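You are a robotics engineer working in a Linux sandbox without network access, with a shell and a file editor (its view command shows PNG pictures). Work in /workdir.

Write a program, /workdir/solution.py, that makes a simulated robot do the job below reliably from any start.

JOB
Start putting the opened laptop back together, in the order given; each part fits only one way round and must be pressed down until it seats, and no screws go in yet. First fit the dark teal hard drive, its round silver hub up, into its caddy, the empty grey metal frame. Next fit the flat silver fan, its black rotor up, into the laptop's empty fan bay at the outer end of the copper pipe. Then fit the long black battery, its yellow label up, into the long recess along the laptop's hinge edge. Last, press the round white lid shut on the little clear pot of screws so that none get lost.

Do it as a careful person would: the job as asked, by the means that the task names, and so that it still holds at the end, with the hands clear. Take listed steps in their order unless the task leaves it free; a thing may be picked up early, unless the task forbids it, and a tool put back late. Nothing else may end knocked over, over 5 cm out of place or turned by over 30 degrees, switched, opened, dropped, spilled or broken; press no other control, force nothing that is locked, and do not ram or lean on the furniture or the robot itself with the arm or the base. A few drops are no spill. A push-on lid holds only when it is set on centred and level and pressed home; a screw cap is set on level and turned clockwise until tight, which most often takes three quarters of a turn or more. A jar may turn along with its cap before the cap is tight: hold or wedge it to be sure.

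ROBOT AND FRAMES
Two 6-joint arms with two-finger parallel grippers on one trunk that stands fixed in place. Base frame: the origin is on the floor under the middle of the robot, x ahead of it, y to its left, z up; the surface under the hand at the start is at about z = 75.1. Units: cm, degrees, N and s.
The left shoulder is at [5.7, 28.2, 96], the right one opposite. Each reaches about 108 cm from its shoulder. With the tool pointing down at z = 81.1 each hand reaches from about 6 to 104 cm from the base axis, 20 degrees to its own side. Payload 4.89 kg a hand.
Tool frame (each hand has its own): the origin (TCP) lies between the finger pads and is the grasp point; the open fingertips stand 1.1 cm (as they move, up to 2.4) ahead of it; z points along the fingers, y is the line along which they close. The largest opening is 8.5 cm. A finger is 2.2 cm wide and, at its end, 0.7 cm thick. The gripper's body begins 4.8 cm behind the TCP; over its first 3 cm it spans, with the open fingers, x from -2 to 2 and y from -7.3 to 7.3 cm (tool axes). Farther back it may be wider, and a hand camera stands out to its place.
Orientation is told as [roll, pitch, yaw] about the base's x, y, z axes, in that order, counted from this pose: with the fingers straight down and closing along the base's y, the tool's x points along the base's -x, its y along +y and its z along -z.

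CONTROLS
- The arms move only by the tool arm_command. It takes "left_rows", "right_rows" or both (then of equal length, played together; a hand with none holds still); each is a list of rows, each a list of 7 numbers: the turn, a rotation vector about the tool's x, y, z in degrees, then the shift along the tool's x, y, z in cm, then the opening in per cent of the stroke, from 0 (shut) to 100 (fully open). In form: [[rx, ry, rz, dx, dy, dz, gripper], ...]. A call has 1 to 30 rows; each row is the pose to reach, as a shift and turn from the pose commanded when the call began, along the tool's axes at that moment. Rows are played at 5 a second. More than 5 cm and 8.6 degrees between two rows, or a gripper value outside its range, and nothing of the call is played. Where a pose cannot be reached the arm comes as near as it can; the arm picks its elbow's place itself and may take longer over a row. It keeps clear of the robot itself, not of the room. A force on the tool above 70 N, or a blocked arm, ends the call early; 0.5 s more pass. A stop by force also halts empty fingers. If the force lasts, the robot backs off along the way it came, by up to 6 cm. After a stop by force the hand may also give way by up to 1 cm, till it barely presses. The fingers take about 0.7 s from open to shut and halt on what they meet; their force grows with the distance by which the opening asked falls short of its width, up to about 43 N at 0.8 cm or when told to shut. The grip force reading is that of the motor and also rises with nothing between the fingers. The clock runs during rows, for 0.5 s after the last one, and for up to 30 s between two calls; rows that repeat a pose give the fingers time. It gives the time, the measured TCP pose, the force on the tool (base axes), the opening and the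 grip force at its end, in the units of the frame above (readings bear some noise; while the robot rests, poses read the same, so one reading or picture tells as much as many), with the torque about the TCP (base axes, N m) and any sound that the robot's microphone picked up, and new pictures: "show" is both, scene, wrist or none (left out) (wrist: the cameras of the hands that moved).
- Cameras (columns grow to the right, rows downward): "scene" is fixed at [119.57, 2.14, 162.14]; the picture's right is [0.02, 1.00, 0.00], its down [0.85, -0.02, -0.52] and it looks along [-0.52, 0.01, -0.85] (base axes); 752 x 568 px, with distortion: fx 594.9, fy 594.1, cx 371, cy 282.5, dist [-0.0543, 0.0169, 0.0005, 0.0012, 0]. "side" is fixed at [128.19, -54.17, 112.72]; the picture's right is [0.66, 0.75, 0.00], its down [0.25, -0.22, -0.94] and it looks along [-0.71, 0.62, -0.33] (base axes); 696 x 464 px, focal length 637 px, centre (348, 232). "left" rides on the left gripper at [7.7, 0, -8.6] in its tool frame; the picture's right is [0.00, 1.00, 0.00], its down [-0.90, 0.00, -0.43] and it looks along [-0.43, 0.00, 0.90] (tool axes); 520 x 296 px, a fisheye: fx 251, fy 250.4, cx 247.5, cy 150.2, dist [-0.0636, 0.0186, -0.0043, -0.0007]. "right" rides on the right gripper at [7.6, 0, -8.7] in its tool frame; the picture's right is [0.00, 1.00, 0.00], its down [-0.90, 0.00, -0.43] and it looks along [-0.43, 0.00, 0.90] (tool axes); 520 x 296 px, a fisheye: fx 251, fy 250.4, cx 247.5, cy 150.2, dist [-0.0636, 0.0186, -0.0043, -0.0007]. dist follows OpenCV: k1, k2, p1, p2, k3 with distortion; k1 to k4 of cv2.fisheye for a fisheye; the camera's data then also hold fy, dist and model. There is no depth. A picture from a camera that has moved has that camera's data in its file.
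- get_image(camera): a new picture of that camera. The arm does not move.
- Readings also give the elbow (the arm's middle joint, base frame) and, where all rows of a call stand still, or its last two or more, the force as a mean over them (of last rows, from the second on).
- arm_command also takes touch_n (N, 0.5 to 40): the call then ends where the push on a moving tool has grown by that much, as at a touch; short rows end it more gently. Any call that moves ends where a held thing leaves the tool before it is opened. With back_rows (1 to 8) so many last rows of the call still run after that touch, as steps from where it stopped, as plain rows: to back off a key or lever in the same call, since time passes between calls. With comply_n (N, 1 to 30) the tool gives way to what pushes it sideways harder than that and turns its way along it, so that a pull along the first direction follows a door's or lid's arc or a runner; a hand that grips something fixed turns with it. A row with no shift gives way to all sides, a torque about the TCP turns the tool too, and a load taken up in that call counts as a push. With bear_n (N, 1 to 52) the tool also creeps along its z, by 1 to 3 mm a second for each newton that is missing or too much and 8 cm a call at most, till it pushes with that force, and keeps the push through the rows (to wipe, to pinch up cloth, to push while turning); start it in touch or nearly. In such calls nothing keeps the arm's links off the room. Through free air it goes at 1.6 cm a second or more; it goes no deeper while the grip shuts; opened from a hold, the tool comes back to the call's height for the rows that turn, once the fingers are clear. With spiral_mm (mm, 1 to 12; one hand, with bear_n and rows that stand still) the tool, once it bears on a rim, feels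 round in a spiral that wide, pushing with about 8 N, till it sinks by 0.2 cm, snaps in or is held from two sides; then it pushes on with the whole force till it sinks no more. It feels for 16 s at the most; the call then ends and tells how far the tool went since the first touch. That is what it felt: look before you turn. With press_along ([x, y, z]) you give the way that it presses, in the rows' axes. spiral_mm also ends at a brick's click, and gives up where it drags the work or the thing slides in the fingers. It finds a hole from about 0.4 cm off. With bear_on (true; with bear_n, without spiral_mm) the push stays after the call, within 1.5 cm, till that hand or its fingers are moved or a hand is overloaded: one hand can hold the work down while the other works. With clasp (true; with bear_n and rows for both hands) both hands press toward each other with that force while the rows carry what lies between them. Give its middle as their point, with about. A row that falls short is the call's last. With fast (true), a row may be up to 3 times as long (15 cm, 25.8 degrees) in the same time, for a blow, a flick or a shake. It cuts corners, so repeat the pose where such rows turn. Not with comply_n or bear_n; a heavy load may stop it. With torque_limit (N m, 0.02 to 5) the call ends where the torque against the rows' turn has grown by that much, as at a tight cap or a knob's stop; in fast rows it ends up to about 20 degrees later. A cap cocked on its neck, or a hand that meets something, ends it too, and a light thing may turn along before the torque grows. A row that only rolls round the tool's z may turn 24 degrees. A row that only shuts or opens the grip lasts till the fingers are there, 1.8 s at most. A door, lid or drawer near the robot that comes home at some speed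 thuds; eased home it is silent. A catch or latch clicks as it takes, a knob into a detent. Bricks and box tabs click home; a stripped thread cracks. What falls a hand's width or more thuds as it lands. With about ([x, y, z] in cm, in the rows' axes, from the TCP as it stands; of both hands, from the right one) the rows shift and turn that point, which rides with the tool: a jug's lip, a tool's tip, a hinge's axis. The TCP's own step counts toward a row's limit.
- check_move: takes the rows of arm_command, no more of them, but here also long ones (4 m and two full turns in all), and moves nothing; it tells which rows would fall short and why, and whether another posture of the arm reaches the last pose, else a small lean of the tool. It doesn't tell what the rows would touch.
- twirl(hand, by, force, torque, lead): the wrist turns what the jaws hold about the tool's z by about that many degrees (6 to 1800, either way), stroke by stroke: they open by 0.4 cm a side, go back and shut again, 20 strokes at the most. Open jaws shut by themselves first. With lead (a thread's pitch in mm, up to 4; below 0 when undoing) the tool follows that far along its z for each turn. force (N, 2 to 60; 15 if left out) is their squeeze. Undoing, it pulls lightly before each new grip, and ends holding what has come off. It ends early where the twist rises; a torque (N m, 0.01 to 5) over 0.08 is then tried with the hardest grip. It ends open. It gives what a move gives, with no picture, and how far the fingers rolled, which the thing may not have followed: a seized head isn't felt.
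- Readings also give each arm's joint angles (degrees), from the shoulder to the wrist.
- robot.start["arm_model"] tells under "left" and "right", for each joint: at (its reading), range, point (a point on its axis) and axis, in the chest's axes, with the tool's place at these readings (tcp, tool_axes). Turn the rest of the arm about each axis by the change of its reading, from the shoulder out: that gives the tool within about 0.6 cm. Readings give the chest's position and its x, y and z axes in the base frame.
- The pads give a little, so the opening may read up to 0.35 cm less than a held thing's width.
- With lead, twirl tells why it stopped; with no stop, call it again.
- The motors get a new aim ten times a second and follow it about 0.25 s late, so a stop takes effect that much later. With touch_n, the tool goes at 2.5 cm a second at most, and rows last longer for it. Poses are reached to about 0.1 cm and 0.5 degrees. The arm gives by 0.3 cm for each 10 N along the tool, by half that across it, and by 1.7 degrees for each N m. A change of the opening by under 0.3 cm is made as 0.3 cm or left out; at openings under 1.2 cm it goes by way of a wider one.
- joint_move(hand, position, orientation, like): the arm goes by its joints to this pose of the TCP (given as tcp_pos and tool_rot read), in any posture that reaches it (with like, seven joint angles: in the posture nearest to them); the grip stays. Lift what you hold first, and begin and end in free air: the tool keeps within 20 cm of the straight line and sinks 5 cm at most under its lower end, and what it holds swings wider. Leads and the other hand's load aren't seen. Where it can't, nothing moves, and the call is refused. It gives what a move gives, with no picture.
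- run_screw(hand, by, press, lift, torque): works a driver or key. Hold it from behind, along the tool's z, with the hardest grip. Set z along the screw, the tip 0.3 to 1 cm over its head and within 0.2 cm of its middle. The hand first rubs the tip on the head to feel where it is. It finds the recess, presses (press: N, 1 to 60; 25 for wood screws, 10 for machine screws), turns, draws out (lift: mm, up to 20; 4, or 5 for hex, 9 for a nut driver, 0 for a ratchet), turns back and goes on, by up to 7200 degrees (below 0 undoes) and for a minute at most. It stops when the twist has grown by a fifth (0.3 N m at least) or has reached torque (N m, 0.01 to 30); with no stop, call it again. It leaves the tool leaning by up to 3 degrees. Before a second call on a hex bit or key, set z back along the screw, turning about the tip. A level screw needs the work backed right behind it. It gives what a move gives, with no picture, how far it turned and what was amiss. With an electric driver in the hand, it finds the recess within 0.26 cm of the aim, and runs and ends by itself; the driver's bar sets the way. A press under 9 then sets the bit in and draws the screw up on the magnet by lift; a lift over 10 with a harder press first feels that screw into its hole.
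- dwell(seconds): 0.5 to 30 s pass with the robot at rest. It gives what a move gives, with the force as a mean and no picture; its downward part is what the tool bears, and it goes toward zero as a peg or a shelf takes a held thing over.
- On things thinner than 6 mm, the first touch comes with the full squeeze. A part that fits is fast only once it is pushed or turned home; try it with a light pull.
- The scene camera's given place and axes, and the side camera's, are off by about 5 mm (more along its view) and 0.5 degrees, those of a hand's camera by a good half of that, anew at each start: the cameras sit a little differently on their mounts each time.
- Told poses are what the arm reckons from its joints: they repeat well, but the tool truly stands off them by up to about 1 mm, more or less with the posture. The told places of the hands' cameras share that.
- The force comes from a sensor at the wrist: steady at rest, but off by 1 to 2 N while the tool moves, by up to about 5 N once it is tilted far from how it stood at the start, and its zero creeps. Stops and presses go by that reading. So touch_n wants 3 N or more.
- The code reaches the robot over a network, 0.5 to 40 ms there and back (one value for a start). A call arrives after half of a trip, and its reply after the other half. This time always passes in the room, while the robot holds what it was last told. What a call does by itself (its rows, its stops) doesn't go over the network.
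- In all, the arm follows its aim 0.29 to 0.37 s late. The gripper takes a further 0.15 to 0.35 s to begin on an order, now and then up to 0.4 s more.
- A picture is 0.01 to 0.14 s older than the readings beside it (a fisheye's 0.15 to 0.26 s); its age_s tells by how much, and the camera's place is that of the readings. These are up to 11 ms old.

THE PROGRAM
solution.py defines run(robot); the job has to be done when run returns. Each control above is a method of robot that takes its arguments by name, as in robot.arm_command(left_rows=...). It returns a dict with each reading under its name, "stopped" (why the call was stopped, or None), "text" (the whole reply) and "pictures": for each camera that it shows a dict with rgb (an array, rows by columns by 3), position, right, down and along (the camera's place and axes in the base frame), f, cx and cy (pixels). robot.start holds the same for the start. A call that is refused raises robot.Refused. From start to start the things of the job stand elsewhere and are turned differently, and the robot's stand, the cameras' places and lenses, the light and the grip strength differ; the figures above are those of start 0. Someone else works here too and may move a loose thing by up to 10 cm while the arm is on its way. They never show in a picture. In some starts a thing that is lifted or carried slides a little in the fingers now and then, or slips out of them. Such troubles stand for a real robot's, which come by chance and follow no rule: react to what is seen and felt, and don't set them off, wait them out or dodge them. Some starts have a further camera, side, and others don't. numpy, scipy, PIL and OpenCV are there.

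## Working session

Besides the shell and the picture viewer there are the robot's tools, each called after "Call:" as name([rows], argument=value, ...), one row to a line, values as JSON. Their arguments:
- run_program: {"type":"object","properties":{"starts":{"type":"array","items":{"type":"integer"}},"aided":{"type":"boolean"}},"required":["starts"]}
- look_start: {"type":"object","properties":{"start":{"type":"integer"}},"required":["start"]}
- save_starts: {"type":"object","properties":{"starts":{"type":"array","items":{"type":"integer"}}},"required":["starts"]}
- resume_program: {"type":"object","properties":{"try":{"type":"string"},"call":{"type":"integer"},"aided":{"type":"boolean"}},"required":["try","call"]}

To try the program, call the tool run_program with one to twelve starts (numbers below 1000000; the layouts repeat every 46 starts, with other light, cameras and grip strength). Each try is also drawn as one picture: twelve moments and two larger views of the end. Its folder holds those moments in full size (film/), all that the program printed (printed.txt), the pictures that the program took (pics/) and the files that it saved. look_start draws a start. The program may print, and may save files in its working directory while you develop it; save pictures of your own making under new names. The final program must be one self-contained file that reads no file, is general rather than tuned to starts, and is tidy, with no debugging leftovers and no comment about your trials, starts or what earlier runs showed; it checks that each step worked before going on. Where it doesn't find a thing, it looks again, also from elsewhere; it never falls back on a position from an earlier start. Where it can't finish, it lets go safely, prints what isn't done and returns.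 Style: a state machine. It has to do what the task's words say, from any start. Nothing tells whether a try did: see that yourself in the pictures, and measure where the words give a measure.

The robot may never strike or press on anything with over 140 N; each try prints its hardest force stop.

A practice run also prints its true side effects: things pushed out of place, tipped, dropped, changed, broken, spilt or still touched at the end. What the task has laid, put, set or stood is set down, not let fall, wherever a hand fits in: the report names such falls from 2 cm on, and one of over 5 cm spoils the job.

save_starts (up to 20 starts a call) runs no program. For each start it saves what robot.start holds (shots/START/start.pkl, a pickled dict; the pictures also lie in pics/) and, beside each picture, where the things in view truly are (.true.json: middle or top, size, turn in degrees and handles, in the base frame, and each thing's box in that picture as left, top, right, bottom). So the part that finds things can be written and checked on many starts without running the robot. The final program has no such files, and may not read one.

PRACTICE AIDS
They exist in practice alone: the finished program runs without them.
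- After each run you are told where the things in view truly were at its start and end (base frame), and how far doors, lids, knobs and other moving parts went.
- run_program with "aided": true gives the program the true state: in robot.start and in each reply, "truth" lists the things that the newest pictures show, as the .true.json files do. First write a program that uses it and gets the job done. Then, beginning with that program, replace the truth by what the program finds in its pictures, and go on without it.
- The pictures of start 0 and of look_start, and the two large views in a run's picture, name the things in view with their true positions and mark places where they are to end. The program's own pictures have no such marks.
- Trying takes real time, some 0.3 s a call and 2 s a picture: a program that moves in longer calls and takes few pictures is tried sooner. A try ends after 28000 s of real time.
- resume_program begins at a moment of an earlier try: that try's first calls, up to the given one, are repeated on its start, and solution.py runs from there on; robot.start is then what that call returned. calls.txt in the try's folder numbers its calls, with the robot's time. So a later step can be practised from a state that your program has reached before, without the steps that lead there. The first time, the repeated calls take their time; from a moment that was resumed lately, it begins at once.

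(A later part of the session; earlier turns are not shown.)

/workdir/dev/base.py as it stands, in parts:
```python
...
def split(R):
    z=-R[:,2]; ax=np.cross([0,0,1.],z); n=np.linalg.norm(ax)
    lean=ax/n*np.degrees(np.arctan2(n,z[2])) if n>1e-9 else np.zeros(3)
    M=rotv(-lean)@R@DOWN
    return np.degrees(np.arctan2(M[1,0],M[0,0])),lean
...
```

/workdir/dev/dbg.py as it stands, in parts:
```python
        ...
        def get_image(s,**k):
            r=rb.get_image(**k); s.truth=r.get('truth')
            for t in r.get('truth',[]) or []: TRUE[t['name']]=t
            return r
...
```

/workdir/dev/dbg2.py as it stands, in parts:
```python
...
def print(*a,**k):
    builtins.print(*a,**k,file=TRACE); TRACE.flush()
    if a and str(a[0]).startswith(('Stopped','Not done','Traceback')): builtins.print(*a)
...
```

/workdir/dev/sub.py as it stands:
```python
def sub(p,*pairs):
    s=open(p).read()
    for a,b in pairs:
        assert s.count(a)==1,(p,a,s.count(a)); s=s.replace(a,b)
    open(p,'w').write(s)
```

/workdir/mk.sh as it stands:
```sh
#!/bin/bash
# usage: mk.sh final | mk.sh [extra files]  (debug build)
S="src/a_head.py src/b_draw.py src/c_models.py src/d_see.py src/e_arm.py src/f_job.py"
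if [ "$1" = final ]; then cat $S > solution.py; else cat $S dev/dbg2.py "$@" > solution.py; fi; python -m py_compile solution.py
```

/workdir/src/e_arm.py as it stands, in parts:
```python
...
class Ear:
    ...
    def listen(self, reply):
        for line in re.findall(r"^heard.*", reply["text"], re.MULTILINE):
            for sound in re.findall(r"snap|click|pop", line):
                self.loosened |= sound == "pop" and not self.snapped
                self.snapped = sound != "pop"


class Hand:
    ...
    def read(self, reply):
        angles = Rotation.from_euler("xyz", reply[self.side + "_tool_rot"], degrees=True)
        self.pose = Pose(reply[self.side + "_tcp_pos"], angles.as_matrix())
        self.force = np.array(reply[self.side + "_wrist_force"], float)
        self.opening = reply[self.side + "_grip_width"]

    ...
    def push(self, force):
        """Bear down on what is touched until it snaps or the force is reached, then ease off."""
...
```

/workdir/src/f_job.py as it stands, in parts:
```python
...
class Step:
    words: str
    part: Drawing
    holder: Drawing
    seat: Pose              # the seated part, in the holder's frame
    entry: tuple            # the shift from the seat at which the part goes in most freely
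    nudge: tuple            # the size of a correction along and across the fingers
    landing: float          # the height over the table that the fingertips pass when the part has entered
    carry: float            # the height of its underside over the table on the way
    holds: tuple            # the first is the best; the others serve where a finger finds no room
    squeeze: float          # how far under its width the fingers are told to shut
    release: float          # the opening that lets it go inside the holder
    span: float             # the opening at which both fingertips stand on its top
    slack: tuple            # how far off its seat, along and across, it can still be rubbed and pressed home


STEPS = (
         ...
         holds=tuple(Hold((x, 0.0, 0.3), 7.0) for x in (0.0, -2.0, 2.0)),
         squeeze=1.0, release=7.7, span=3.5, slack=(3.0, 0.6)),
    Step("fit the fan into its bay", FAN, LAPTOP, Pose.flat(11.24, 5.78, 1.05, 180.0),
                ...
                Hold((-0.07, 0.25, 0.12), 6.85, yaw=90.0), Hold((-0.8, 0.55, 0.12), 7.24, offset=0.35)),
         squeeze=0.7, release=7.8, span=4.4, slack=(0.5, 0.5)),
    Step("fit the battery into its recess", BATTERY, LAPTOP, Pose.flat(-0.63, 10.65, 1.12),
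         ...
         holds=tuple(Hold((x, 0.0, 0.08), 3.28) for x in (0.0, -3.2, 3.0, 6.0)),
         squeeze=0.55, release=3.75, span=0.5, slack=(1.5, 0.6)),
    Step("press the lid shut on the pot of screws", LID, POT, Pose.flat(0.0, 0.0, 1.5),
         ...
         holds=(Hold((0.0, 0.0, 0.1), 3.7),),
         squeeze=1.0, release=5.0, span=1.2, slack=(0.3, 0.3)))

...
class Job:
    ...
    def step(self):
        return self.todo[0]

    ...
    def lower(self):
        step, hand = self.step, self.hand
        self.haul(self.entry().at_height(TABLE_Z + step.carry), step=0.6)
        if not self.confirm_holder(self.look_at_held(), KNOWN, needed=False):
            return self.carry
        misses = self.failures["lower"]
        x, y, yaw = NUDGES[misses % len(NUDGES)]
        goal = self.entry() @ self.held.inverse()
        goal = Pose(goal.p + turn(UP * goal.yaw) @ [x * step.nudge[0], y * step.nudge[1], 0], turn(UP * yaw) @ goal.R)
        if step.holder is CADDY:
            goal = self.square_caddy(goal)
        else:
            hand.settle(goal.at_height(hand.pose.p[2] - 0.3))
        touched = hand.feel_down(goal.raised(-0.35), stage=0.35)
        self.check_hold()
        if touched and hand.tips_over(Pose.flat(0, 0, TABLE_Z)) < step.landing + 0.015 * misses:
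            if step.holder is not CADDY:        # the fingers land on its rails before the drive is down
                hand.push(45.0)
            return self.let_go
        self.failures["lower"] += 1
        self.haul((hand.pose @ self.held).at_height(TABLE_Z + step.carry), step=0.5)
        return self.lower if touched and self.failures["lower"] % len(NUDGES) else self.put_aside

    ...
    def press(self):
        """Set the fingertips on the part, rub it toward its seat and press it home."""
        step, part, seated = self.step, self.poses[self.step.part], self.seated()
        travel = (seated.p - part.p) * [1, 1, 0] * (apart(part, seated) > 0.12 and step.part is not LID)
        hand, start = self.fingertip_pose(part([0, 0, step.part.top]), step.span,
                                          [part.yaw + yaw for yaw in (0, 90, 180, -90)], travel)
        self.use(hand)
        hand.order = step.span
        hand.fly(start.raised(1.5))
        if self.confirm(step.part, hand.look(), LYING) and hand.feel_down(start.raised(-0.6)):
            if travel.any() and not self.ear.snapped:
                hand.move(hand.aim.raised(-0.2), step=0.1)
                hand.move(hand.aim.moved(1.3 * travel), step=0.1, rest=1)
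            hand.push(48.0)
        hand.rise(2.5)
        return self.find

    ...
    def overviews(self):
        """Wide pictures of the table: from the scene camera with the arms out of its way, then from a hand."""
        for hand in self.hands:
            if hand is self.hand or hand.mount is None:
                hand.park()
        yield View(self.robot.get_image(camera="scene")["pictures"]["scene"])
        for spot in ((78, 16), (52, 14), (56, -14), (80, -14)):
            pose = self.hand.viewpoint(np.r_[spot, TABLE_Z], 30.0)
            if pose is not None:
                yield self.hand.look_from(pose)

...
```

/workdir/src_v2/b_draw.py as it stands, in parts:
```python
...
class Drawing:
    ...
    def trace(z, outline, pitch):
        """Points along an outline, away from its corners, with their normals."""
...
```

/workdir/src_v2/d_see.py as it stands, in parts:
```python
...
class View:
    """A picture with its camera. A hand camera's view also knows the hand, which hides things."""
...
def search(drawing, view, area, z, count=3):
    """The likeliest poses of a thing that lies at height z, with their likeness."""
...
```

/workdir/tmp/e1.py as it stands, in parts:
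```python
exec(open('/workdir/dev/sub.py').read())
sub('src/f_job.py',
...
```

Call:
run_program(starts=[58,73,51,91])

```text
start 58: the program ran to its end; ended at 1245 s after 787 calls; force stops 0; side effects: none; picture: runs/031_start58/film.png
truly, at the start (base frame, cm): drive caddy middle [78.7, 7.7, 75.4], turned 168.0 degrees; opened laptop middle [49.6, 13.3, 76.5], turned -89.0 degrees; screw pot middle [60.3, -9.0, 76.1], turned -90.0 degrees; screw pot lid middle [57.0, -18.0, 75.4], turned -90.0 degrees; toothbrush middle [54.9, -8.3, 75.8], turned 23.0 degrees; solid state drive middle [75.5, -33.0, 75.4], turned -98.0 degrees; 4 GB memory module middle [55.9, 21.2, 76.6], turned -89.0 degrees; steel parts dish middle [90.0, 33.0, 76.6], turned -90.0 degrees; hard drive middle [79.0, 18.0, 75.4], turned 0.0 degrees; copper heat sink middle [47.3, 24.5, 76.6], turned -89.0 degrees; laptop battery middle [68.6, 11.4, 75.5], turned -90.0 degrees; wireless card middle [46.8, 18.1, 76.7], turned -89.0 degrees; 8 GB memory module middle [82.0, -40.0, 75.2], turned -78.0 degrees; fan rotor middle [91.0, 16.0, 75.4], turned to 0.0 degrees (shut 0.0, open 360.0); laptop screen lid middle [49.7, 13.3, 75.3], turned to -0.0 degrees (shut 0.0, open 130.0); laptop fan middle [91.6, 15.8, 75.4], turned -90.0 degrees
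truly, at the end (base frame, cm): drive caddy middle [78.7, 7.7, 75.4], turned 168.0 degrees; opened laptop middle [49.6, 13.3, 76.5], turned -89.0 degrees; screw pot middle [60.3, -9.0, 76.1], turned -90.0 degrees; laptop fan middle [44.2, 24.2, 76.5], turned -92.0 degrees; fan rotor middle [43.6, 24.4, 76.5], turned to -2.8 degrees (shut 0.0, open 360.0); copper heat sink middle [47.3, 24.5, 76.6], turned -89.0 degrees; wireless card middle [46.8, 18.1, 76.7], turned -89.0 degrees; 4 GB memory module middle [55.8, 21.2, 76.6], turned -89.0 degrees; laptop screen lid middle [49.7, 13.3, 75.3], turned to -0.0 degrees (shut 0.0, open 130.0); laptop battery middle [68.7, 11.4, 75.5], turned -90.0 degrees; toothbrush middle [54.9, -8.3, 75.8], turned 23.0 degrees; hard drive middle [79.0, 18.0, 75.4], turned 0.0 degrees; screw pot lid middle [57.0, -18.0, 75.4], turned -90.0 degrees; solid state drive middle [75.5, -33.0, 75.4], turned -98.0 degrees
truly, parts that move: fan rotor turns from 0 (shut) to 360 (open) degrees: 0 at the start, -3.2 to 0 on the way, -2.8 at the end; laptop screen lid turns from 0 (shut) to 130 (open) degrees: -0 at the start, -0 to -0 on the way, -0 at the end
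fan  fan f p
fan drop (4.85 21.32 1.85 | 0.15 t0.0) f p g f p1 g f p2 ASIDE g f p
fan drop (-0.48 1.14 1.85 | 3.62 t0.0) f p shut f p1
fan drop (4.48 22.21 1.85 | 0.72 t0.0) f p g f p1 g f p2 ASIDE g f p
fan drop (0.18 0.63 1.85 | 5.14 t0.0) f p g f p1 shut f p2 g f p3 g f SLIDE f p
fan end after 19 drop (0.42 0.83 1.85 | -2.91 t0.0) f p g f p1 shut f p2 g f p3 g f SLIDE pop f

start 73: the program ran to its end; ended at 573 s after 372 calls; force stops 0; side effects: none; picture: runs/031_start73/film.png
truly, at the start (base frame, cm): drive caddy middle [89.0, 0.4, 75.4], turned 159.0 degrees; opened laptop middle [49.6, 13.3, 76.5], turned -89.0 degrees; screw pot middle [60.3, -9.0, 76.1], turned -90.0 degrees; caddy screw middle [88.0, 33.0, 76.3], turned -90.0 degrees; fan screw middle [88.5, 31.5, 76.3], turned -90.0 degrees; hard drive middle [79.0, 18.0, 75.4], turned 0.0 degrees; caddy screw middle [90.0, 31.0, 76.3], turned -90.0 degrees; steel parts dish middle [90.0, 33.0, 76.6], turned -90.0 degrees; 4 GB memory module middle [55.9, 21.2, 76.6], turned -89.0 degrees; screw pot lid middle [57.0, -18.0, 75.4], turned -90.0 degrees; solid state drive middle [75.5, -33.0, 75.4], turned -98.0 degrees; laptop battery middle [68.6, 11.4, 75.5], turned -90.0 degrees; copper heat sink middle [47.3, 24.5, 76.6], turned -89.0 degrees; fan rotor middle [91.0, 16.0, 75.4], turned to 0.0 degrees (shut 0.0, open 360.0); toothbrush middle [54.9, -8.3, 75.8], turned 23.0 degrees; laptop fan middle [91.6, 15.8, 75.4], turned -90.0 degrees
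truly, at the end (base frame, cm): drive caddy middle [89.0, 0.4, 75.4], turned 159.0 degrees; opened laptop middle [49.6, 13.3, 76.5], turned -89.0 degrees; screw pot middle [60.3, -9.0, 76.1], turned -90.0 degrees; laptop fan middle [44.2, 24.3, 76.5], turned -91.0 degrees; fan rotor middle [43.6, 24.5, 76.5], turned to 0.8 degrees (shut 0.0, open 360.0); copper heat sink middle [47.3, 24.5, 76.6], turned -89.0 degrees; wireless card middle [46.8, 18.1, 76.7], turned -89.0 degrees; 4 GB memory module middle [55.9, 21.2, 76.6], turned -89.0 degrees; laptop screen lid middle [49.7, 13.3, 75.3], turned to -0.0 degrees (shut 0.0, open 130.0); laptop battery middle [68.7, 11.4, 75.5], turned -90.0 degrees; hard drive middle [79.0, 18.0, 75.4], turned 0.0 degrees; toothbrush middle [54.9, -8.3, 75.8], turned 23.0 degrees; caddy screw middle [88.0, 33.0, 76.3], turned -90.0 degrees; fan screw middle [88.5, 31.5, 76.3], turned -90.0 degrees; screw pot lid middle [57.0, -18.0, 75.4], turned -90.0 degrees; caddy screw middle [90.0, 31.0, 76.3], turned -90.0 degrees
truly, parts that move: fan rotor turns from 0 (shut) to 360 (open) degrees: 0 at the start, -0.1 to 1 on the way, 0.8 at the end; laptop screen lid turns from 0 (shut) to 130 (open) degrees: -0 at the start, -0 to -0 on the way, -0 at the end
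fan  fan f p
fan drop (4.00 22.86 1.85 | 0.58 t0.0) f p g f p1 g f p2 ASIDE g f p
fan end after 8 drop (0.59 0.60 1.85 | 0.07 t0.0) f p g f p1 shut f p2 g f p3 g f SLIDE f P pop f

start 51: the program ran to its end; ended at 215 s after 129 calls; force stops 1, the hardest at 107 N; side effects: none; picture: runs/031_start51/film.png
truly, at the start (base frame, cm): drive caddy middle [80.4, -14.6, 75.4], turned 89.0 degrees; opened laptop middle [54.6, 13.3, 76.5], turned -89.0 degrees; screw pot middle [65.3, -9.0, 76.1], turned -90.0 degrees; screw pot lid middle [62.0, -18.0, 75.4], turned -90.0 degrees; 4 GB memory module middle [60.9, 21.2, 76.6], turned -89.0 degrees; toothbrush middle [59.9, -8.3, 75.8], turned 23.0 degrees; copper heat sink middle [52.3, 24.5, 76.6], turned -89.0 degrees; hard drive middle [84.0, 18.0, 75.4], turned 0.0 degrees; laptop battery middle [73.6, 11.4, 75.5], turned -90.0 degrees; wireless card middle [51.8, 18.1, 76.7], turned -89.0 degrees; steel parts dish middle [95.0, 33.0, 76.6], turned -90.0 degrees; laptop screen lid middle [54.7, 13.3, 75.3], turned to -0.0 degrees (shut 0.0, open 130.0); solid state drive middle [80.5, -33.0, 75.4], turned -98.0 degrees; fan rotor middle [96.0, 16.0, 75.4], turned to 0.0 degrees (shut 0.0, open 360.0); laptop fan middle [96.6, 15.8, 75.4], turned -90.0 degrees
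truly, at the end (base frame, cm): drive caddy middle [80.4, -14.6, 75.4], turned 89.0 degrees; opened laptop middle [54.6, 13.3, 76.5], turned -89.0 degrees; screw pot middle [65.3, -9.0, 76.1], turned -90.0 degrees; laptop fan middle [49.2, 24.3, 76.5], turned -90.0 degrees; fan rotor middle [48.6, 24.5, 76.5], turned to -0.8 degrees (shut 0.0, open 360.0); copper heat sink middle [52.3, 24.5, 76.6], turned -89.0 degrees; wireless card middle [51.8, 18.1, 76.7], turned -89.0 degrees; 4 GB memory module middle [60.9, 21.2, 76.6], turned -89.0 degrees; laptop screen lid middle [54.7, 13.3, 75.3], turned to -0.0 degrees (shut 0.0, open 130.0); laptop battery middle [73.6, 11.4, 75.5], turned -90.0 degrees; toothbrush middle [59.9, -8.3, 75.8], turned 23.0 degrees; hard drive middle [84.0, 18.0, 75.4], turned 0.0 degrees; screw pot lid middle [62.0, -18.0, 75.4], turned -90.0 degrees
truly, parts that move: laptop screen lid turns from 0 (shut) to 130 (open) degrees: -0 at the start, -0 to -0 on the way, -0 at the end; fan rotor turns from 0 (shut) to 360 (open) degrees: 0 at the start, -0.9 to 0.1 on the way, -0.8 at the end
fan  fan f SLIDE f p
fan end after 3 drop (-0.10 -0.38 1.85 | -1.33 t0.0) f P f

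start 91: the program ran to its end; ended at 1339 s after 828 calls; force stops 1, the hardest at 70 N; side effects: none; picture: runs/031_start91/film.png
truly, at the start (base frame, cm): drive caddy middle [81.9, 6.7, 75.4], turned 140.0 degrees; opened laptop middle [52.5, 21.1, 76.5], turned 87.0 degrees; screw pot middle [60.3, -4.0, 76.1], turned -90.0 degrees; screw pot lid middle [57.0, -13.0, 75.4], turned -90.0 degrees; toothbrush middle [54.9, -3.3, 75.8], turned 23.0 degrees; copper heat sink middle [54.0, 9.8, 76.6], turned 87.0 degrees; laptop screen lid middle [52.4, 21.1, 75.3], turned to -0.0 degrees (shut 0.0, open 130.0); 4 GB memory module middle [45.7, 13.6, 76.6], turned 87.0 degrees; wireless card middle [55.0, 16.2, 76.7], turned 87.0 degrees; solid state drive middle [75.5, -28.0, 75.4], turned -98.0 degrees; laptop battery middle [68.6, 16.4, 75.5], turned -90.0 degrees; hard drive middle [79.0, 23.0, 75.4], turned 0.0 degrees; steel parts dish middle [90.0, 38.0, 76.6], turned -90.0 degrees; 8 GB memory module middle [82.0, -35.0, 75.2], turned -78.0 degrees
truly, at the end (base frame, cm): drive caddy middle [83.1, 6.7, 75.4], turned 127.0 degrees; opened laptop middle [52.4, 21.1, 76.5], turned 87.0 degrees; screw pot middle [60.3, -4.0, 76.1], turned -90.0 degrees; fan rotor middle [57.6, 9.5, 76.5], turned to -8.8 degrees (shut 0.0, open 360.0); laptop fan middle [57.0, 9.7, 76.5], turned 88.0 degrees; copper heat sink middle [53.8, 9.8, 76.6], turned 87.0 degrees; wireless card screw middle [56.3, 16.1, 76.6], turned 87.0 degrees; wireless card middle [54.9, 16.2, 76.7], turned 87.0 degrees; heat sink screw middle [50.8, 10.2, 76.7], turned 87.0 degrees; heat sink screw middle [51.3, 15.3, 76.7], turned 87.0 degrees; laptop battery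 middle [68.4, 16.4, 75.5], turned -91.0 degrees; toothbrush middle [54.9, -3.3, 75.8], turned 23.0 degrees; heat sink screw middle [48.0, 10.4, 76.7], turned 87.0 degrees; heat sink screw middle [48.4, 15.5, 76.7], turned 87.0 degrees; laptop screen lid middle [52.3, 21.1, 75.3], turned to -0.0 degrees (shut 0.0, open 130.0); 4 GB memory module middle [45.6, 13.7, 76.6], turned 87.0 degrees
truly, parts that move: laptop screen lid turns from 0 (shut) to 130 (open) degrees: -0 at the start, -0 to -0 on the way, -0 at the end; fan rotor turns from 0 (shut) to 360 (open) degrees: 0 at the start, -9 to 0.1 on the way, -8.8 at the end
fan  fan f p
fan drop (1.85 -6.12 1.85 | -2.30 t0.0) f p g f p1 g f p2 ASIDE g f p
fan drop (6.97 -16.02 1.85 | 2.60 t0.0) f SLIDE f p
fan drop (1.89 -5.42 1.85 | 9.27 t0.0) f p g f p1 g f p2 ASIDE g f p
fan end after 22 drop (0.51 -0.48 1.85 | 0.35 t0.0) f p c l pop g f P f
```

```bash
cd /workdir; grep -n -B12 -A8 "STOP.*N" runs/031_start51/trace.txt | cut -c1-170; echo ======; grep -n -B12 -A8 "STOP.*N" runs/031_start91/trace.txt | cut -c1-170; echo =====; tail -14 runs/031_start58/trace.txt | cut -c1-170;  echo =====; tail -14 runs/031_start73/trace.txt | cut -c1-170
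```

```text
42-     feel True off goal (-0.06 0.02 0.75 | 0.18 t0.3) tip 1.61 F [0.  0.1 0.8] w 8.23
43-     v25 fan (48.41 23.43 76.49 | -88.01 t4.6) fit 0.96 shown 1.00 moved 0.04 
44-     v26 HELD (0.81 -0.54 -1.95 | -0.13 t0.5) [0.74, 0.94, 0.94, 0.94]
45-DROP drop (-0.10 -0.38 1.85 | -1.33 t0.0)
46-t182 c106 LET_GO fan [left] held (0.81 -0.54 -1.95 | -0.13 t0.5) w 7.24 miss (-0.08 -0.43 1.82 | -1.72 t0.2)
47-t186 c108 FIND fan [left] 
48-     v27 REC fan (48.20 24.25 76.45 | -89.00 t5.3) fit 0.99 shown 1.00 [0.98, 0.99, 0.45, 0.45, 0.99, 0.33]
49-     v27 laptop (54.66 13.46 75.10 | 91.39 t0.0) fit 0.95 shown 0.52 moved 0.02 
50-t190 c111 JUDGE fan [left] miss (0.29 -0.41 0.30 | -0.39 t5.3) snapped False
51-t190 c111 PRESS fan [left] 
52-     v28 fan (48.21 24.25 76.45 | -89.05 t5.3) fit 0.99 shown 0.80 moved 0.01 
53-     feel True off goal (0.02 -0.02 0.80 | -0.00 t0.2) tip 2.25 F [0.6 0.2 0.5] w 4.45
54:      >> t209 heard: snap STOP stopped in row 3 (left hand): the force on the tool passed its limit at 107 N (the readings are from
55-     push [8, 14, 20, 24, 30, 7, 5] sank 0.40 True
56-t211 c125 FIND fan [left] 
57-     v29 REC fan (48.60 24.54 76.19 | -89.68 t0.4) fit 0.96 shown 1.00 [0.96, 0.96, 0.45, 0.39, 0.96, 0.36]
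58-     v29 laptop (54.65 13.44 75.10 | 91.39 t0.0) fit 0.94 shown 0.52 moved 0.02 
59-t215 c129 JUDGE fan [left] miss (-0.00 -0.01 0.04 | -1.07 t0.4) snapped True
======
346-     feel True off goal (0.02 0.09 0.24 | -0.03 t0.2) tip 1.11 F [-1.1 -0.1  1.6] w 8.25
347-     v192 fan (58.26 9.86 76.50 | 87.27 t4.8) fit 0.89 shown 1.00 moved 0.02 
348-     v193 HELD (-0.83 0.62 -1.57 | 178.00 t0.3) [0.67, 0.85, 0.17, 0.84]
349-t1290 c791 CARRY fan [left] held (-0.83 0.62 -1.57 | 178.00 t0.3) w 7.2
350-     v194 HELD (-0.83 0.61 -1.58 | 178.68 t0.3) [0.84, 0.85, 0.84, 0.85]
351-     v195 HELD (-0.82 0.63 -1.58 | 178.25 t0.3) [0.82, 0.81, 0.81, 0.81]
352-     v195 laptop (52.52 21.05 75.10 | -93.01 t0.0) fit 0.81 shown 0.10 moved 0.02 
353-t1292 c794 LOWER fan [left] held (-0.82 0.63 -1.58 | 178.25 t0.3) w 7.2
354-     v196 HELD (-0.83 0.63 -1.57 | 178.07 t0.3) [0.82, 0.82, 0.82, 0.79]
355-     v196 laptop (52.51 21.07 75.10 | -93.03 t0.0) fit 0.85 shown 0.18 moved 0.02 
356-     feel True off goal (0.01 -0.04 0.43 | 0.09 t0.1) tip 1.17 F [ 0.  -0.5 -0.5] w 7.2
357-      >> t1312 heard: snap
358:      >> t1314 heard: pop STOP stopped in row 3 (left hand): the force on the tool passed its limit at 70 N (the readings are from 
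359-     push [1, 4, 16, 17, 11, 21, 1, 0] sank 0.10 False
360-t1315 c811 LET_GO fan [left] held (-0.83 0.63 -1.57 | 178.07 t0.3) w 7.2 miss (-0.01 0.13 -0.01 | -0.00 t0.2)
361-t1318 c813 FIND fan [left] 
362-     v197 REC fan (57.54 9.57 76.09 | 87.44 t0.2) fit 0.98 shown 1.00 [0.98, 0.98, 0.16, 0.13, 0.98, 0.17]
363-     v197 laptop (52.42 21.08 75.10 | -93.17 t0.0) fit 0.93 shown 0.38 moved 0.10 
364-t1324 c817 JUDGE fan [left] miss (0.03 0.03 -0.06 | 0.61 t0.2) snapped False
365-t1324 c817 PRESS fan [left] 
366-     v198 fan (57.57 9.60 76.09 | 87.45 t0.2) fit 0.96 shown 0.81 moved 0.04 
=====
     v186 REC fan (44.06 24.36 76.11 | -92.45 t0.7) fit 0.95 shown 1.00 [0.95, 0.95, 0.23, 0.23, 0.95, 0.28]
     v186 laptop (49.59 13.33 75.10 | 91.07 t0.0) fit 0.93 shown 0.67 moved 0.02 
t1230 c776 JUDGE fan [left] miss (0.11 0.45 -0.04 | -3.52 t0.7) snapped False
t1230 c776 PLAN fan [left] 
t1230 c776 SLIDE fan [left] 
     v187 fan (44.05 24.35 76.11 | -92.36 t0.7) fit 0.95 shown 0.83 moved 0.01 
     feel True off goal (0.02 -0.01 0.56 | 0.15 t0.1) tip 1.78 F [ 0.  -0.2  0. ] w 4.44
      >> t1240 heard: snap
      >> t1241 heard: pop
t1241 c783 FIND fan [left] 
      >> t1243 heard: snap
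     v188 REC fan (43.66 24.41 76.08 | -92.53 t0.3) fit 0.97 shown 1.00 [0.96, 0.97, 0.1, 0.09, 0.95, 0.26]
     v188 laptop (49.58 13.35 75.10 | 91.07 t0.0) fit 0.91 shown 0.60 moved 0.02 
t1245 c787 JUDGE fan [left] miss (0.07 0.07 -0.07 | -3.60 t0.3) snapped True
=====
     v87 REC fan (43.79 24.24 76.14 | -91.56 t0.4) fit 0.96 shown 1.00 [0.96, 0.96, 0.5, 0.5, 0.96, 0.21]
     v87 laptop (49.72 13.33 75.10 | 91.33 t0.0) fit 0.92 shown 0.54 moved 0.02 
t558 c361 JUDGE fan [left] miss (0.20 0.10 -0.01 | -2.89 t0.4) snapped False
t558 c361 PRESS fan [left] 
     v88 fan (43.79 24.26 76.14 | -91.61 t0.4) fit 0.99 shown 0.79 moved 0.02 
      >> t566 heard: snap
     feel True off goal (-0.00 0.02 0.66 | -0.14 t0.3) tip 1.80 F [ 0.1 -0.7  1. ] w 4.44
     push [6, 6] sank 0.00 True
      >> t569 heard: pop
t569 c368 FIND fan [left] 
      >> t571 heard: snap
     v89 REC fan (43.69 24.40 76.09 | -91.02 t0.4) fit 0.97 shown 1.00 [0.96, 0.97, 0.37, 0.31, 0.96, 0.36]
     v89 laptop (49.71 13.33 75.10 | 91.34 t0.0) fit 0.91 shown 0.54 moved 0.01 
t573 c372 JUDGE fan [left] miss (0.03 0.02 -0.06 | -2.36 t0.4) snapped True
```

```bash
cd /workdir && for s in 114 118 123 120; do echo == $s; grep -n -B5 -A16 "heard.*pop" runs/029_start$s/trace.txt | grep -v "  v[0-9]" | cut -c1-150; done
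```

```text
== 114
63-     feel True off goal (-0.01 -0.04 0.39 | -0.02 t0.2) tip 1.28 F [ 0.  -0.2 -0.4] w 7.24
64-      >> t257 heard: snap
65-     push [3, 9, 4] sank 0.04 True
66-t260 c157 LET_GO fan [left] held (1.00 -0.57 -1.72 | -1.35 t0.1) w 7.24 miss (0.02 0.00 -0.01 | -0.02 t0.2)
67:      >> t262 heard: pop
68-t264 c159 FIND fan [left] 
71-t269 c163 JUDGE fan [left] miss (0.01 0.01 -0.03 | 1.63 t0.1) snapped False
72-t269 c163 PRESS fan [left] 
74-      >> t277 heard: snap
75-     feel True off goal (0.04 -0.02 0.69 | -0.14 t0.1) tip 1.81 F [ 0.4 -0.4  1.1] w 4.44
76-     push [6, 6] sank 0.01 True
77-t280 c170 FIND fan [left] 
80-t284 c174 JUDGE fan [left] miss (0.00 0.00 -0.01 | 1.59 t0.2) snapped True
81-t284 c174 FIND battery [left] 
== 118
53-     feel True off goal (0.01 -0.02 0.44 | -0.23 t0.2) tip 1.29 F [-0.6 -0.7  0.2] w 7.24
54-      >> t173 heard: snap
55-     push [4, 10, 6] sank 0.13 True
56-t175 c118 LET_GO fan [left] held (0.92 -0.58 -1.67 | -0.63 t1.0) w 7.24 miss (0.04 0.07 -0.04 | -0.23 t0.1)
57:      >> t177 heard: pop
58-t178 c120 FIND fan [left] 
61-t184 c124 JUDGE fan [left] miss (0.03 0.10 -0.04 | -0.44 t0.2) snapped False
62-t184 c124 PRESS fan [left] 
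64-      >> t192 heard: snap
65-     feel True off goal (0.09 -0.00 0.70 | 0.07 t0.2) tip 1.81 F [-0.3 -0.6  1.1] w 4.43
66-     push [6, 6] sank 0.01 True
67-t195 c131 FIND fan [left] 
70-t199 c135 JUDGE fan [left] miss (-0.00 0.01 -0.02 | -0.27 t0.1) snapped True
71-t199 c135 FIND battery [left] 
== 123
74-     feel True off goal (0.02 -0.03 0.47 | 0.01 t0.4) tip 1.32 F [-0.2  0.6 -0.1] w 7.25
75-      >> t288 heard: snap
76-     push [3, 9, 6] sank 0.12 True
77-t290 c179 LET_GO fan [left] held (0.84 -0.59 -1.67 | 0.11 t0.1) w 7.25 miss (0.04 0.02 -0.00 | 0.01 t0.2)
78:      >> t292 heard: pop
79-t294 c181 FIND fan [left] 
82-t299 c185 JUDGE fan [left] miss (0.03 0.02 -0.04 | -0.12 t0.3) snapped False
83-t299 c185 PRESS fan [left] 
85-      >> t306 heard: snap
86-     feel True off goal (0.00 0.03 0.70 | 0.01 t0.3) tip 1.80 F [-0.1  1.   0.6] w 4.4
87-     push [6, 6] sank 0.00 True
88-t310 c192 FIND fan [left] 
91-t314 c196 JUDGE fan [left] miss (-0.00 0.00 -0.03 | -0.14 t0.2) snapped True
92-t314 c196 FIND battery [left] 
== 120
75-t242 c154 LOWER battery [left] held (0.02 0.04 -2.37 | -179.75 t0.4) w 3.31
78:      >> t254 heard: pop
79-     feel True off goal (0.03 -0.06 0.57 | -0.06 t0.9) tip 1.43 F [-0.2 -0.2  1.7] w 3.28
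80-      >> t259 heard: snap
81-     push [3, 8, 12, 19, 7] sank 0.20 True
82-t262 c169 LET_GO battery [left] held (0.01 0.03 -2.38 | -179.74 t0.4) w 3.31 miss (0.04 0.04 0.02 | -0.05 t0.7)
83-t266 c171 FIND battery [left] 
86-t271 c175 JUDGE battery [left] miss (-0.04 0.03 0.02 | -0.10 t2.0) snapped True
87-t271 c175 FIND hard drive [left] 
90-t282 c181 JUDGE hard drive [left] miss (-0.05 0.01 -0.06 | 0.10 t0.0) snapped False
91-t282 c181 PRESS hard drive [left] 
93-     feel True off goal (0.02 0.03 0.72 | 0.06 t0.5) tip 0.81 F [ 0.2 -0.9  0.8] w 3.49
94-     push [4, 8, 12, 15, 19, 23, 26, 30, 33, 37, 41, 45, 48, 50, 6] sank 0.01 False
```

```bash
cd /workdir && cat > dev/pushstat.py <<'E'
import re,glob,sys,collections
R=collections.defaultdict(list)
for f in sorted(sum((glob.glob(f'runs/{r}*/trace.txt') for r in sys.argv[1:]),[])):
    for l in open(f):
        m=re.match(r't\d+ c\d+ (\w+) (.*?) \[(\w+)\](.*)',l)
        if m: st,part=m.groups()[:2]
        m=re.search(r'feel True.*tip (\S+)',l)
        if m: tip=float(m.group(1))
        m=re.search(r'push \[(.*)\] sank (\S+) (\w+)',l)
        if m and st in('LOWER','PRESS'):
            F=[int(x) for x in m.group(1).split(',')]
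            R[part,st,m.group(3)].append((max(F),tip,float(m.group(2))))
for k,v in sorted(R.items()): print(k,' '.join('%d/%.2f/%.2f'%x for x in sorted(v)))
E
python dev/pushstat.py 019 021 022 029 031; grep -h "STOP.*limit" runs/0{19,21,22,28,29,31}*/trace.txt | cut -c1-130
```

```text
('battery', 'LOWER', 'True') 11/1.35/0.16 13/1.88/0.44 14/1.53/0.25 15/1.35/0.19 16/1.34/0.17 16/1.40/0.11 16/1.54/0.25 16/1.84/0.50 17/1.43/0.13 18/1.29/0.11 18/1.33/0.14 18/1.44/0.16 18/1.47/0.17 18/1.47/0.18 18/1.91/0.47 18/1.95/0.52 19/1.43/0.20 19/1.46/0.18 19/1.50/0.23 19/1.51/0.20 19/1.81/0.49 20/1.52/0.22 20/1.96/0.52 21/1.41/0.13 21/1.57/0.29 22/1.74/0.51 23/1.39/0.13 23/1.87/0.52 24/1.47/0.22 24/1.51/0.15
('battery', 'PRESS', 'False') 49/2.06/0.01 51/2.08/0.01
('fan', 'LOWER', 'False') 21/1.17/0.10
('fan', 'LOWER', 'True') 6/1.31/0.02 8/1.21/0.02 8/1.25/0.05 8/1.30/0.03 8/1.33/0.13 8/1.35/0.07 8/1.36/0.03 9/1.19/0.02 9/1.26/0.01 9/1.26/0.06 9/1.28/0.04 9/1.28/0.05 9/1.28/0.08 9/1.30/0.09 9/1.31/0.08 9/1.32/0.12 9/1.34/0.05 9/1.37/0.09 9/1.40/0.07 9/1.44/0.02 10/1.22/0.04 10/1.26/0.10 10/1.29/0.13 10/1.30/0.04 10/1.32/0.10 10/1.33/0.09 10/1.40/0.09 10/1.42/0.08 11/1.26/0.09 11/1.34/0.11 14/1.23/0.05 16/1.31/0.05
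('fan', 'PRESS', 'True') 4/1.81/0.01 5/1.77/0.00 5/1.79/0.01 5/1.80/0.00 6/1.78/0.00 6/1.79/0.00 6/1.80/0.00 6/1.80/0.00 6/1.80/0.00 6/1.81/0.00 6/1.81/0.01 6/1.81/0.01 30/2.25/0.40
('hard drive', 'PRESS', 'False') 50/0.81/0.01 52/0.79/0.01
('hard drive', 'PRESS', 'True') 3/0.80/0.00 4/0.72/0.01 4/0.75/0.00 4/0.76/0.00 4/0.76/0.00 4/0.77/0.00 4/0.77/0.01 4/0.78/0.01 4/0.79/0.00 4/0.79/0.01 4/0.79/0.01 4/0.80/0.00 4/0.80/0.01 4/0.80/0.01 4/0.80/0.03 4/0.81/0.01 4/0.82/0.01 4/0.83/0.00 4/0.83/0.01 4/0.86/0.01 4/0.86/0.01 4/1.03/0.01 4/1.03/0.01 4/1.06/0.01 5/0.76/0.00 5/0.77/0.01 5/0.78/0.00 5/0.79/0.01 5/0.81/0.00 5/0.81/0.01 25/1.08/0.21 47/0.97/0.81
('lid', 'LOWER', 'True') 17/1.86/0.08 17/1.86/0.09 17/1.86/0.10 18/1.85/0.10 19/1.88/0.09 21/1.79/0.10 22/1.89/0.09 23/1.79/0.08 23/1.85/0.09 24/1.74/0.09 24/1.83/0.10 26/1.77/0.10 26/1.84/0.08 26/1.85/0.08 26/1.87/0.10 26/1.87/0.11 27/1.86/0.08 27/1.87/0.09 27/1.88/0.10 28/1.80/0.12 28/1.81/0.07 28/1.81/0.09 28/1.85/0.09 28/1.86/0.10 31/1.85/0.11 31/1.85/0.12 32/1.82/0.10 33/1.75/0.09 34/1.90/0.10
      >> t535 STOP stopped in row 4 (left hand): the force on the tool passed its limit at 124 N (the readings are from
      >> t536 STOP stopped in row 3 (left hand): the force on the tool passed its limit at 97 N (the readings are from 
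      >> t402 STOP stopped in row 1 (left hand): the force on the tool passed its limit at 70 N (the readings are from 
      >> t270 STOP stopped in row 5 (left hand): the force on the tool passed its limit at 124 N (the readings are from
      >> t401 STOP stopped in row 2 (left hand): the force on the tool passed its limit at 70 N (the readings are from 
      >> t209 heard: snap STOP stopped in row 3 (left hand): the force on the tool passed its limit at 107 N (the readings are fro
      >> t1314 heard: pop STOP stopped in row 3 (left hand): the force on the tool passed its limit at 70 N (the readings are from
```

```bash
cd /workdir && grep -l "sank 0.81" runs/*/trace.txt; python - <<'E'
exec(open('/workdir/dev/sub.py').read())
sub('src/f_job.py',
('''can still be rubbed and pressed home
''','''can still be rubbed and pressed home
    force: float            # the hardest push that it gets
'''),
('slack=(3.0, 0.6)),','slack=(3.0, 0.6), force=20.0),'),
('slack=(0.5, 0.5)),','slack=(0.5, 0.5), force=16.0),'),
('slack=(1.5, 0.6)),','slack=(1.5, 0.6), force=33.0),'),
('slack=(0.3, 0.3)))','slack=(0.3, 0.3), force=48.0))'),
('hand.push(45.0)','hand.push(step.force)'),
('hand.push(48.0)','hand.push(step.force)'),
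('''        yield View(self.robot.get_image(camera="scene")["pictures"]["scene"])
''','''        reply = self.robot.get_image(camera="scene")
        self.ear.listen(reply)
        yield View(reply["pictures"]["scene"])
'''))
E
sed -i 's/^PARTS=.*/PARTS=((STEPS[0],16),(STEPS[3],8))/' dev/x7.py && ./mk.sh dev/x7.py
```

```text
runs/021_start63/trace.txt
```

Call:
run_program(starts=[58,73,46,93])

```text
start 58: the program ran to its end; ended at 426 s after 303 calls; force stops 0; side effects: none; picture: runs/032_start58/film.png
truly, at the start (base frame, cm): drive caddy middle [78.7, 7.7, 75.4], turned 168.0 degrees; opened laptop middle [49.6, 13.3, 76.5], turned -89.0 degrees; screw pot middle [60.3, -9.0, 76.1], turned -90.0 degrees; screw pot lid middle [57.0, -18.0, 75.4], turned -90.0 degrees; toothbrush middle [54.9, -8.3, 75.8], turned 23.0 degrees; solid state drive middle [75.5, -33.0, 75.4], turned -98.0 degrees; 4 GB memory module middle [55.9, 21.2, 76.6], turned -89.0 degrees; steel parts dish middle [90.0, 33.0, 76.6], turned -90.0 degrees; hard drive middle [79.0, 18.0, 75.4], turned 0.0 degrees; copper heat sink middle [47.3, 24.5, 76.6], turned -89.0 degrees; laptop battery middle [68.6, 11.4, 75.5], turned -90.0 degrees; wireless card middle [46.8, 18.1, 76.7], turned -89.0 degrees; 8 GB memory module middle [82.0, -40.0, 75.2], turned -78.0 degrees; fan rotor middle [91.0, 16.0, 75.4], turned to 0.0 degrees (shut 0.0, open 360.0); laptop screen lid middle [49.7, 13.3, 75.3], turned to -0.0 degrees (shut 0.0, open 130.0); laptop fan middle [91.6, 15.8, 75.4], turned -90.0 degrees
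truly, at the end (base frame, cm): drive caddy middle [78.7, 7.6, 75.4], turned 167.0 degrees; opened laptop middle [49.6, 13.3, 76.5], turned -89.0 degrees; screw pot middle [60.4, -8.9, 76.1], turned -90.0 degrees; screw pot lid middle [58.0, -10.7, 76.5], turned 170.0 degrees; toothbrush middle [54.9, -8.3, 75.8], turned 23.0 degrees; laptop battery middle [68.6, 11.4, 75.5], turned -90.0 degrees; hard drive middle [79.2, 7.5, 75.5], turned 167.0 degrees; laptop screen lid middle [49.7, 13.3, 75.3], turned to -0.0 degrees (shut 0.0, open 130.0); solid state drive middle [75.5, -33.0, 75.4], turned -98.0 degrees; heat sink screw middle [53.2, 19.2, 76.7], turned -89.0 degrees; heat sink screw middle [50.3, 19.2, 76.7], turned -89.0 degrees; 4 GB memory module middle [55.9, 21.2, 76.6], turned -89.0 degrees; wireless card middle [46.8, 18.1, 76.7], turned -89.0 degrees; copper heat sink middle [47.3, 24.5, 76.6], turned -89.0 degrees; heat sink screw middle [53.2, 24.4, 76.7], turned -89.0 degrees; fan rotor middle [91.0, 16.0, 75.4], turned to 0.0 degrees (shut 0.0, open 360.0)
truly, parts that move: fan rotor turns from 0 (shut) to 360 (open) degrees: 0 at the start, 0 to 0 on the way, 0 at the end; laptop screen lid turns from 0 (shut) to 130 (open) degrees: -0 at the start, -0 to -0 on the way, -0 at the end
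hard drive  f p ASIDE g f p
hard drive end after 1 drop (-0.96 0.08 2.14 | -0.94 t0.0) f P f P f P f
lid  lid f p
lid drop (-1.57 -1.36 1.30 | 0.20 t0.0) f STUCK the lid cannot be brought into reach
lid end after 7 drop (-1.57 -1.36 1.30 | 0.20 t0.0)

start 73: the program ran to its end; ended at 451 s after 327 calls; force stops 0; side effects: none; picture: runs/032_start73/film.png
truly, at the start (base frame, cm): drive caddy middle [89.0, 0.4, 75.4], turned 159.0 degrees; opened laptop middle [49.6, 13.3, 76.5], turned -89.0 degrees; screw pot middle [60.3, -9.0, 76.1], turned -90.0 degrees; caddy screw middle [88.0, 33.0, 76.3], turned -90.0 degrees; fan screw middle [88.5, 31.5, 76.3], turned -90.0 degrees; hard drive middle [79.0, 18.0, 75.4], turned 0.0 degrees; caddy screw middle [90.0, 31.0, 76.3], turned -90.0 degrees; steel parts dish middle [90.0, 33.0, 76.6], turned -90.0 degrees; 4 GB memory module middle [55.9, 21.2, 76.6], turned -89.0 degrees; screw pot lid middle [57.0, -18.0, 75.4], turned -90.0 degrees; solid state drive middle [75.5, -33.0, 75.4], turned -98.0 degrees; laptop battery middle [68.6, 11.4, 75.5], turned -90.0 degrees; copper heat sink middle [47.3, 24.5, 76.6], turned -89.0 degrees; fan rotor middle [91.0, 16.0, 75.4], turned to 0.0 degrees (shut 0.0, open 360.0); toothbrush middle [54.9, -8.3, 75.8], turned 23.0 degrees; laptop fan middle [91.6, 15.8, 75.4], turned -90.0 degrees
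truly, at the end (base frame, cm): drive caddy middle [84.5, 5.6, 75.4], turned 160.0 degrees; opened laptop middle [49.6, 13.3, 76.5], turned -89.0 degrees; screw pot middle [60.3, -9.0, 76.1], turned -90.0 degrees; solid state drive middle [75.5, -33.0, 75.4], turned -98.0 degrees; screw pot lid middle [60.2, -10.9, 76.6], turned -77.0 degrees; toothbrush middle [54.9, -8.3, 75.8], turned 23.0 degrees; 8 GB memory module middle [82.0, -40.0, 75.2], turned -78.0 degrees; laptop charging plug middle [96.5, -28.9, 75.5], turned 0.0 degrees; hard drive middle [84.9, 5.4, 75.5], turned 160.0 degrees; laptop battery middle [68.6, 11.4, 75.5], turned -90.0 degrees; copper heat sink middle [47.3, 24.5, 76.6], turned -89.0 degrees; thermal paste tin middle [104.5, -11.0, 75.7], turned -90.0 degrees; small cross-head screwdriver middle [105.0, -31.7, 75.8], turned -90.0 degrees; paste spreader middle [104.0, 3.2, 75.4], turned -86.0 degrees; charger lead middle [97.9, -49.9, 75.3]; 4 GB memory module middle [55.9, 21.2, 76.6], turned -89.0 degrees
truly, parts that move: fan rotor turns from 0 (shut) to 360 (open) degrees: 0 at the start, 0 to 0 on the way, 0 at the end; laptop screen lid turns from 0 (shut) to 130 (open) degrees: -0 at the start, -0 to -0 on the way, -0 at the end
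hard drive  f p ASIDE g f p
hard drive end after 7 drop (6.11 -3.41 2.14 | 1.92 t0.0) f P f
lid  lid f p
lid drop (-0.03 -0.56 1.30 | 0.07 t0.0) f STUCK the pot is nowhere to be seen
lid end after 1 drop (-0.03 -0.56 1.30 | 0.07 t0.0)

start 46: the program ran to its end; ended at 369 s after 268 calls; force stops 0; side effects: none; picture: runs/032_start46/film.png
truly, at the start (base frame, cm): drive caddy middle [94.7, 3.3, 75.4], turned -9.0 degrees; opened laptop middle [54.1, 14.6, 76.5], turned 91.0 degrees; screw pot middle [60.3, -9.0, 76.1], turned -90.0 degrees; laptop screen lid middle [54.0, 14.6, 75.3], turned to -0.0 degrees (shut 0.0, open 130.0); wireless card middle [56.9, 9.9, 76.7], turned 91.0 degrees; screw pot lid middle [57.0, -18.0, 75.4], turned -90.0 degrees; 4 GB memory module middle [47.8, 6.7, 76.6], turned 91.0 degrees; laptop battery middle [68.6, 11.4, 75.5], turned -90.0 degrees; toothbrush middle [54.9, -8.3, 75.8], turned 23.0 degrees; copper heat sink middle [56.4, 3.5, 76.6], turned 91.0 degrees; hard drive middle [79.0, 18.0, 75.4], turned 0.0 degrees; solid state drive middle [75.5, -33.0, 75.4], turned -98.0 degrees; 8 GB memory module middle [82.0, -40.0, 75.2], turned -78.0 degrees; steel parts dish middle [90.0, 33.0, 76.6], turned -90.0 degrees
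truly, at the end (base frame, cm): drive caddy middle [94.9, 4.8, 75.4], turned -9.0 degrees; opened laptop middle [54.1, 14.6, 76.5], turned 91.0 degrees; screw pot middle [60.4, -8.9, 76.1], turned -90.0 degrees; screw pot lid middle [59.6, -10.7, 76.6], turned -107.0 degrees; solid state drive middle [75.5, -33.0, 75.4], turned -98.0 degrees; cover screw middle [59.9, -8.5, 75.7], turned 30.0 degrees; laptop charging plug middle [96.5, -28.9, 75.5], turned 0.0 degrees; toothbrush middle [54.9, -8.3, 75.8], turned 23.0 degrees; hard drive middle [94.5, 4.9, 75.5], turned -9.0 degrees; copper heat sink middle [56.4, 3.5, 76.6], turned 91.0 degrees; thermal paste tin middle [104.5, -11.0, 75.7], turned -90.0 degrees; 8 GB memory module middle [82.0, -40.0, 75.2], turned -78.0 degrees; laptop battery middle [68.6, 11.4, 75.5], turned -90.0 degrees; paste spreader middle [104.0, 3.2, 75.4], turned -86.0 degrees; heat sink screw middle [53.3, 3.6, 76.7], turned 91.0 degrees; wireless card screw middle [58.4, 9.9, 76.6], turned 91.0 degrees
truly, parts that move: laptop screen lid turns from 0 (shut) to 130 (open) degrees: -0 at the start, -0 to -0 on the way, -0 at the end; fan rotor turns from 0 (shut) to 360 (open) degrees: 0 at the start, 0 to 0 on the way, 0 at the end
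hard drive end after 1 drop (-0.05 1.08 2.14 | 2.31 t0.0) f p g f p1 g f p g f SLIDE f p shut f P f
lid  lid f p
lid drop (-0.15 -0.39 1.30 | -2.87 t0.0) f STUCK the pot is nowhere to be seen
lid end after 3 drop (-0.15 -0.39 1.30 | -2.87 t0.0)

start 93: the program ran to its end; ended at 813 s after 531 calls; force stops 0; side effects: none; picture: runs/032_start93/film.png
truly, at the start (base frame, cm): drive caddy middle [87.8, -0.8, 75.4], turned 87.0 degrees; opened laptop middle [54.6, 8.3, 76.5], turned -89.0 degrees; screw pot middle [65.3, -14.0, 76.1], turned -90.0 degrees; copper heat sink middle [52.3, 19.5, 76.6], turned -89.0 degrees; 4 GB memory module middle [60.9, 16.2, 76.6], turned -89.0 degrees; wireless card middle [51.8, 13.1, 76.7], turned -89.0 degrees; laptop screen lid middle [54.7, 8.3, 75.3], turned to -0.0 degrees (shut 0.0, open 130.0); screw pot lid middle [62.0, -23.0, 75.4], turned -90.0 degrees; toothbrush middle [59.9, -13.3, 75.8], turned 23.0 degrees; laptop battery middle [73.6, 6.4, 75.5], turned -90.0 degrees; hard drive middle [84.0, 13.0, 75.4], turned 0.0 degrees; solid state drive middle [80.5, -38.0, 75.4], turned -98.0 degrees; steel parts dish middle [95.0, 28.0, 76.6], turned -90.0 degrees
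truly, at the end (base frame, cm): drive caddy middle [88.5, -1.0, 75.4], turned 87.0 degrees; opened laptop middle [54.6, 8.3, 76.5], turned -89.0 degrees; screw pot middle [65.3, -14.0, 76.1], turned -90.0 degrees; laptop fan middle [96.6, 10.8, 75.4], turned -90.0 degrees; fan rotor middle [96.0, 11.0, 75.4], turned to 0.0 degrees (shut 0.0, open 360.0); caddy screw middle [95.0, 26.0, 76.3], turned -90.0 degrees; fan screw middle [93.5, 26.5, 76.3], turned -90.0 degrees; caddy screw middle [97.0, 28.0, 76.3], turned -90.0 degrees; steel parts dish middle [95.0, 28.0, 76.6], turned -90.0 degrees; caddy screw middle [93.0, 28.0, 76.3], turned -90.0 degrees; fan screw middle [96.5, 29.5, 76.3], turned -90.0 degrees; hard drive middle [88.5, -1.5, 75.5], turned 87.0 degrees; caddy screw middle [95.0, 30.0, 76.3], turned -90.0 degrees; cleaning cloth middle [108.5, 24.2, 75.1], its own corners [[100.5, 28.1, 75.1], [100.7, 28.1, 75.2], [116.5, 27.6, 75.2], [116.4, 27.8, 75.1]], 54% lying open; paste spreader middle [109.0, -1.8, 75.4], turned -86.0 degrees; laptop battery middle [73.6, 6.4, 75.5], turned -90.0 degrees
truly, parts that move: laptop screen lid turns from 0 (shut) to 130 (open) degrees: -0 at the start, -0 to -0 on the way, -0 at the end; fan rotor turns from 0 (shut) to 360 (open) degrees: 0 at the start, 0 to 0 on the way, 0 at the end
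hard drive drop (-0.12 -0.80 2.14 | 6.85 t0.0) f p g f p1 g f p2
hard drive end after 9 drop (1.56 -0.81 2.14 | -0.54 t0.0) f P f P f P f P f P f P f
lid  lid f p
lid drop (0.24 -0.80 1.30 | -2.54 t0.0) f STUCK the lid is nowhere to be seen
lid end after 1 drop (0.24 -0.80 1.30 | -2.54 t0.0)
```

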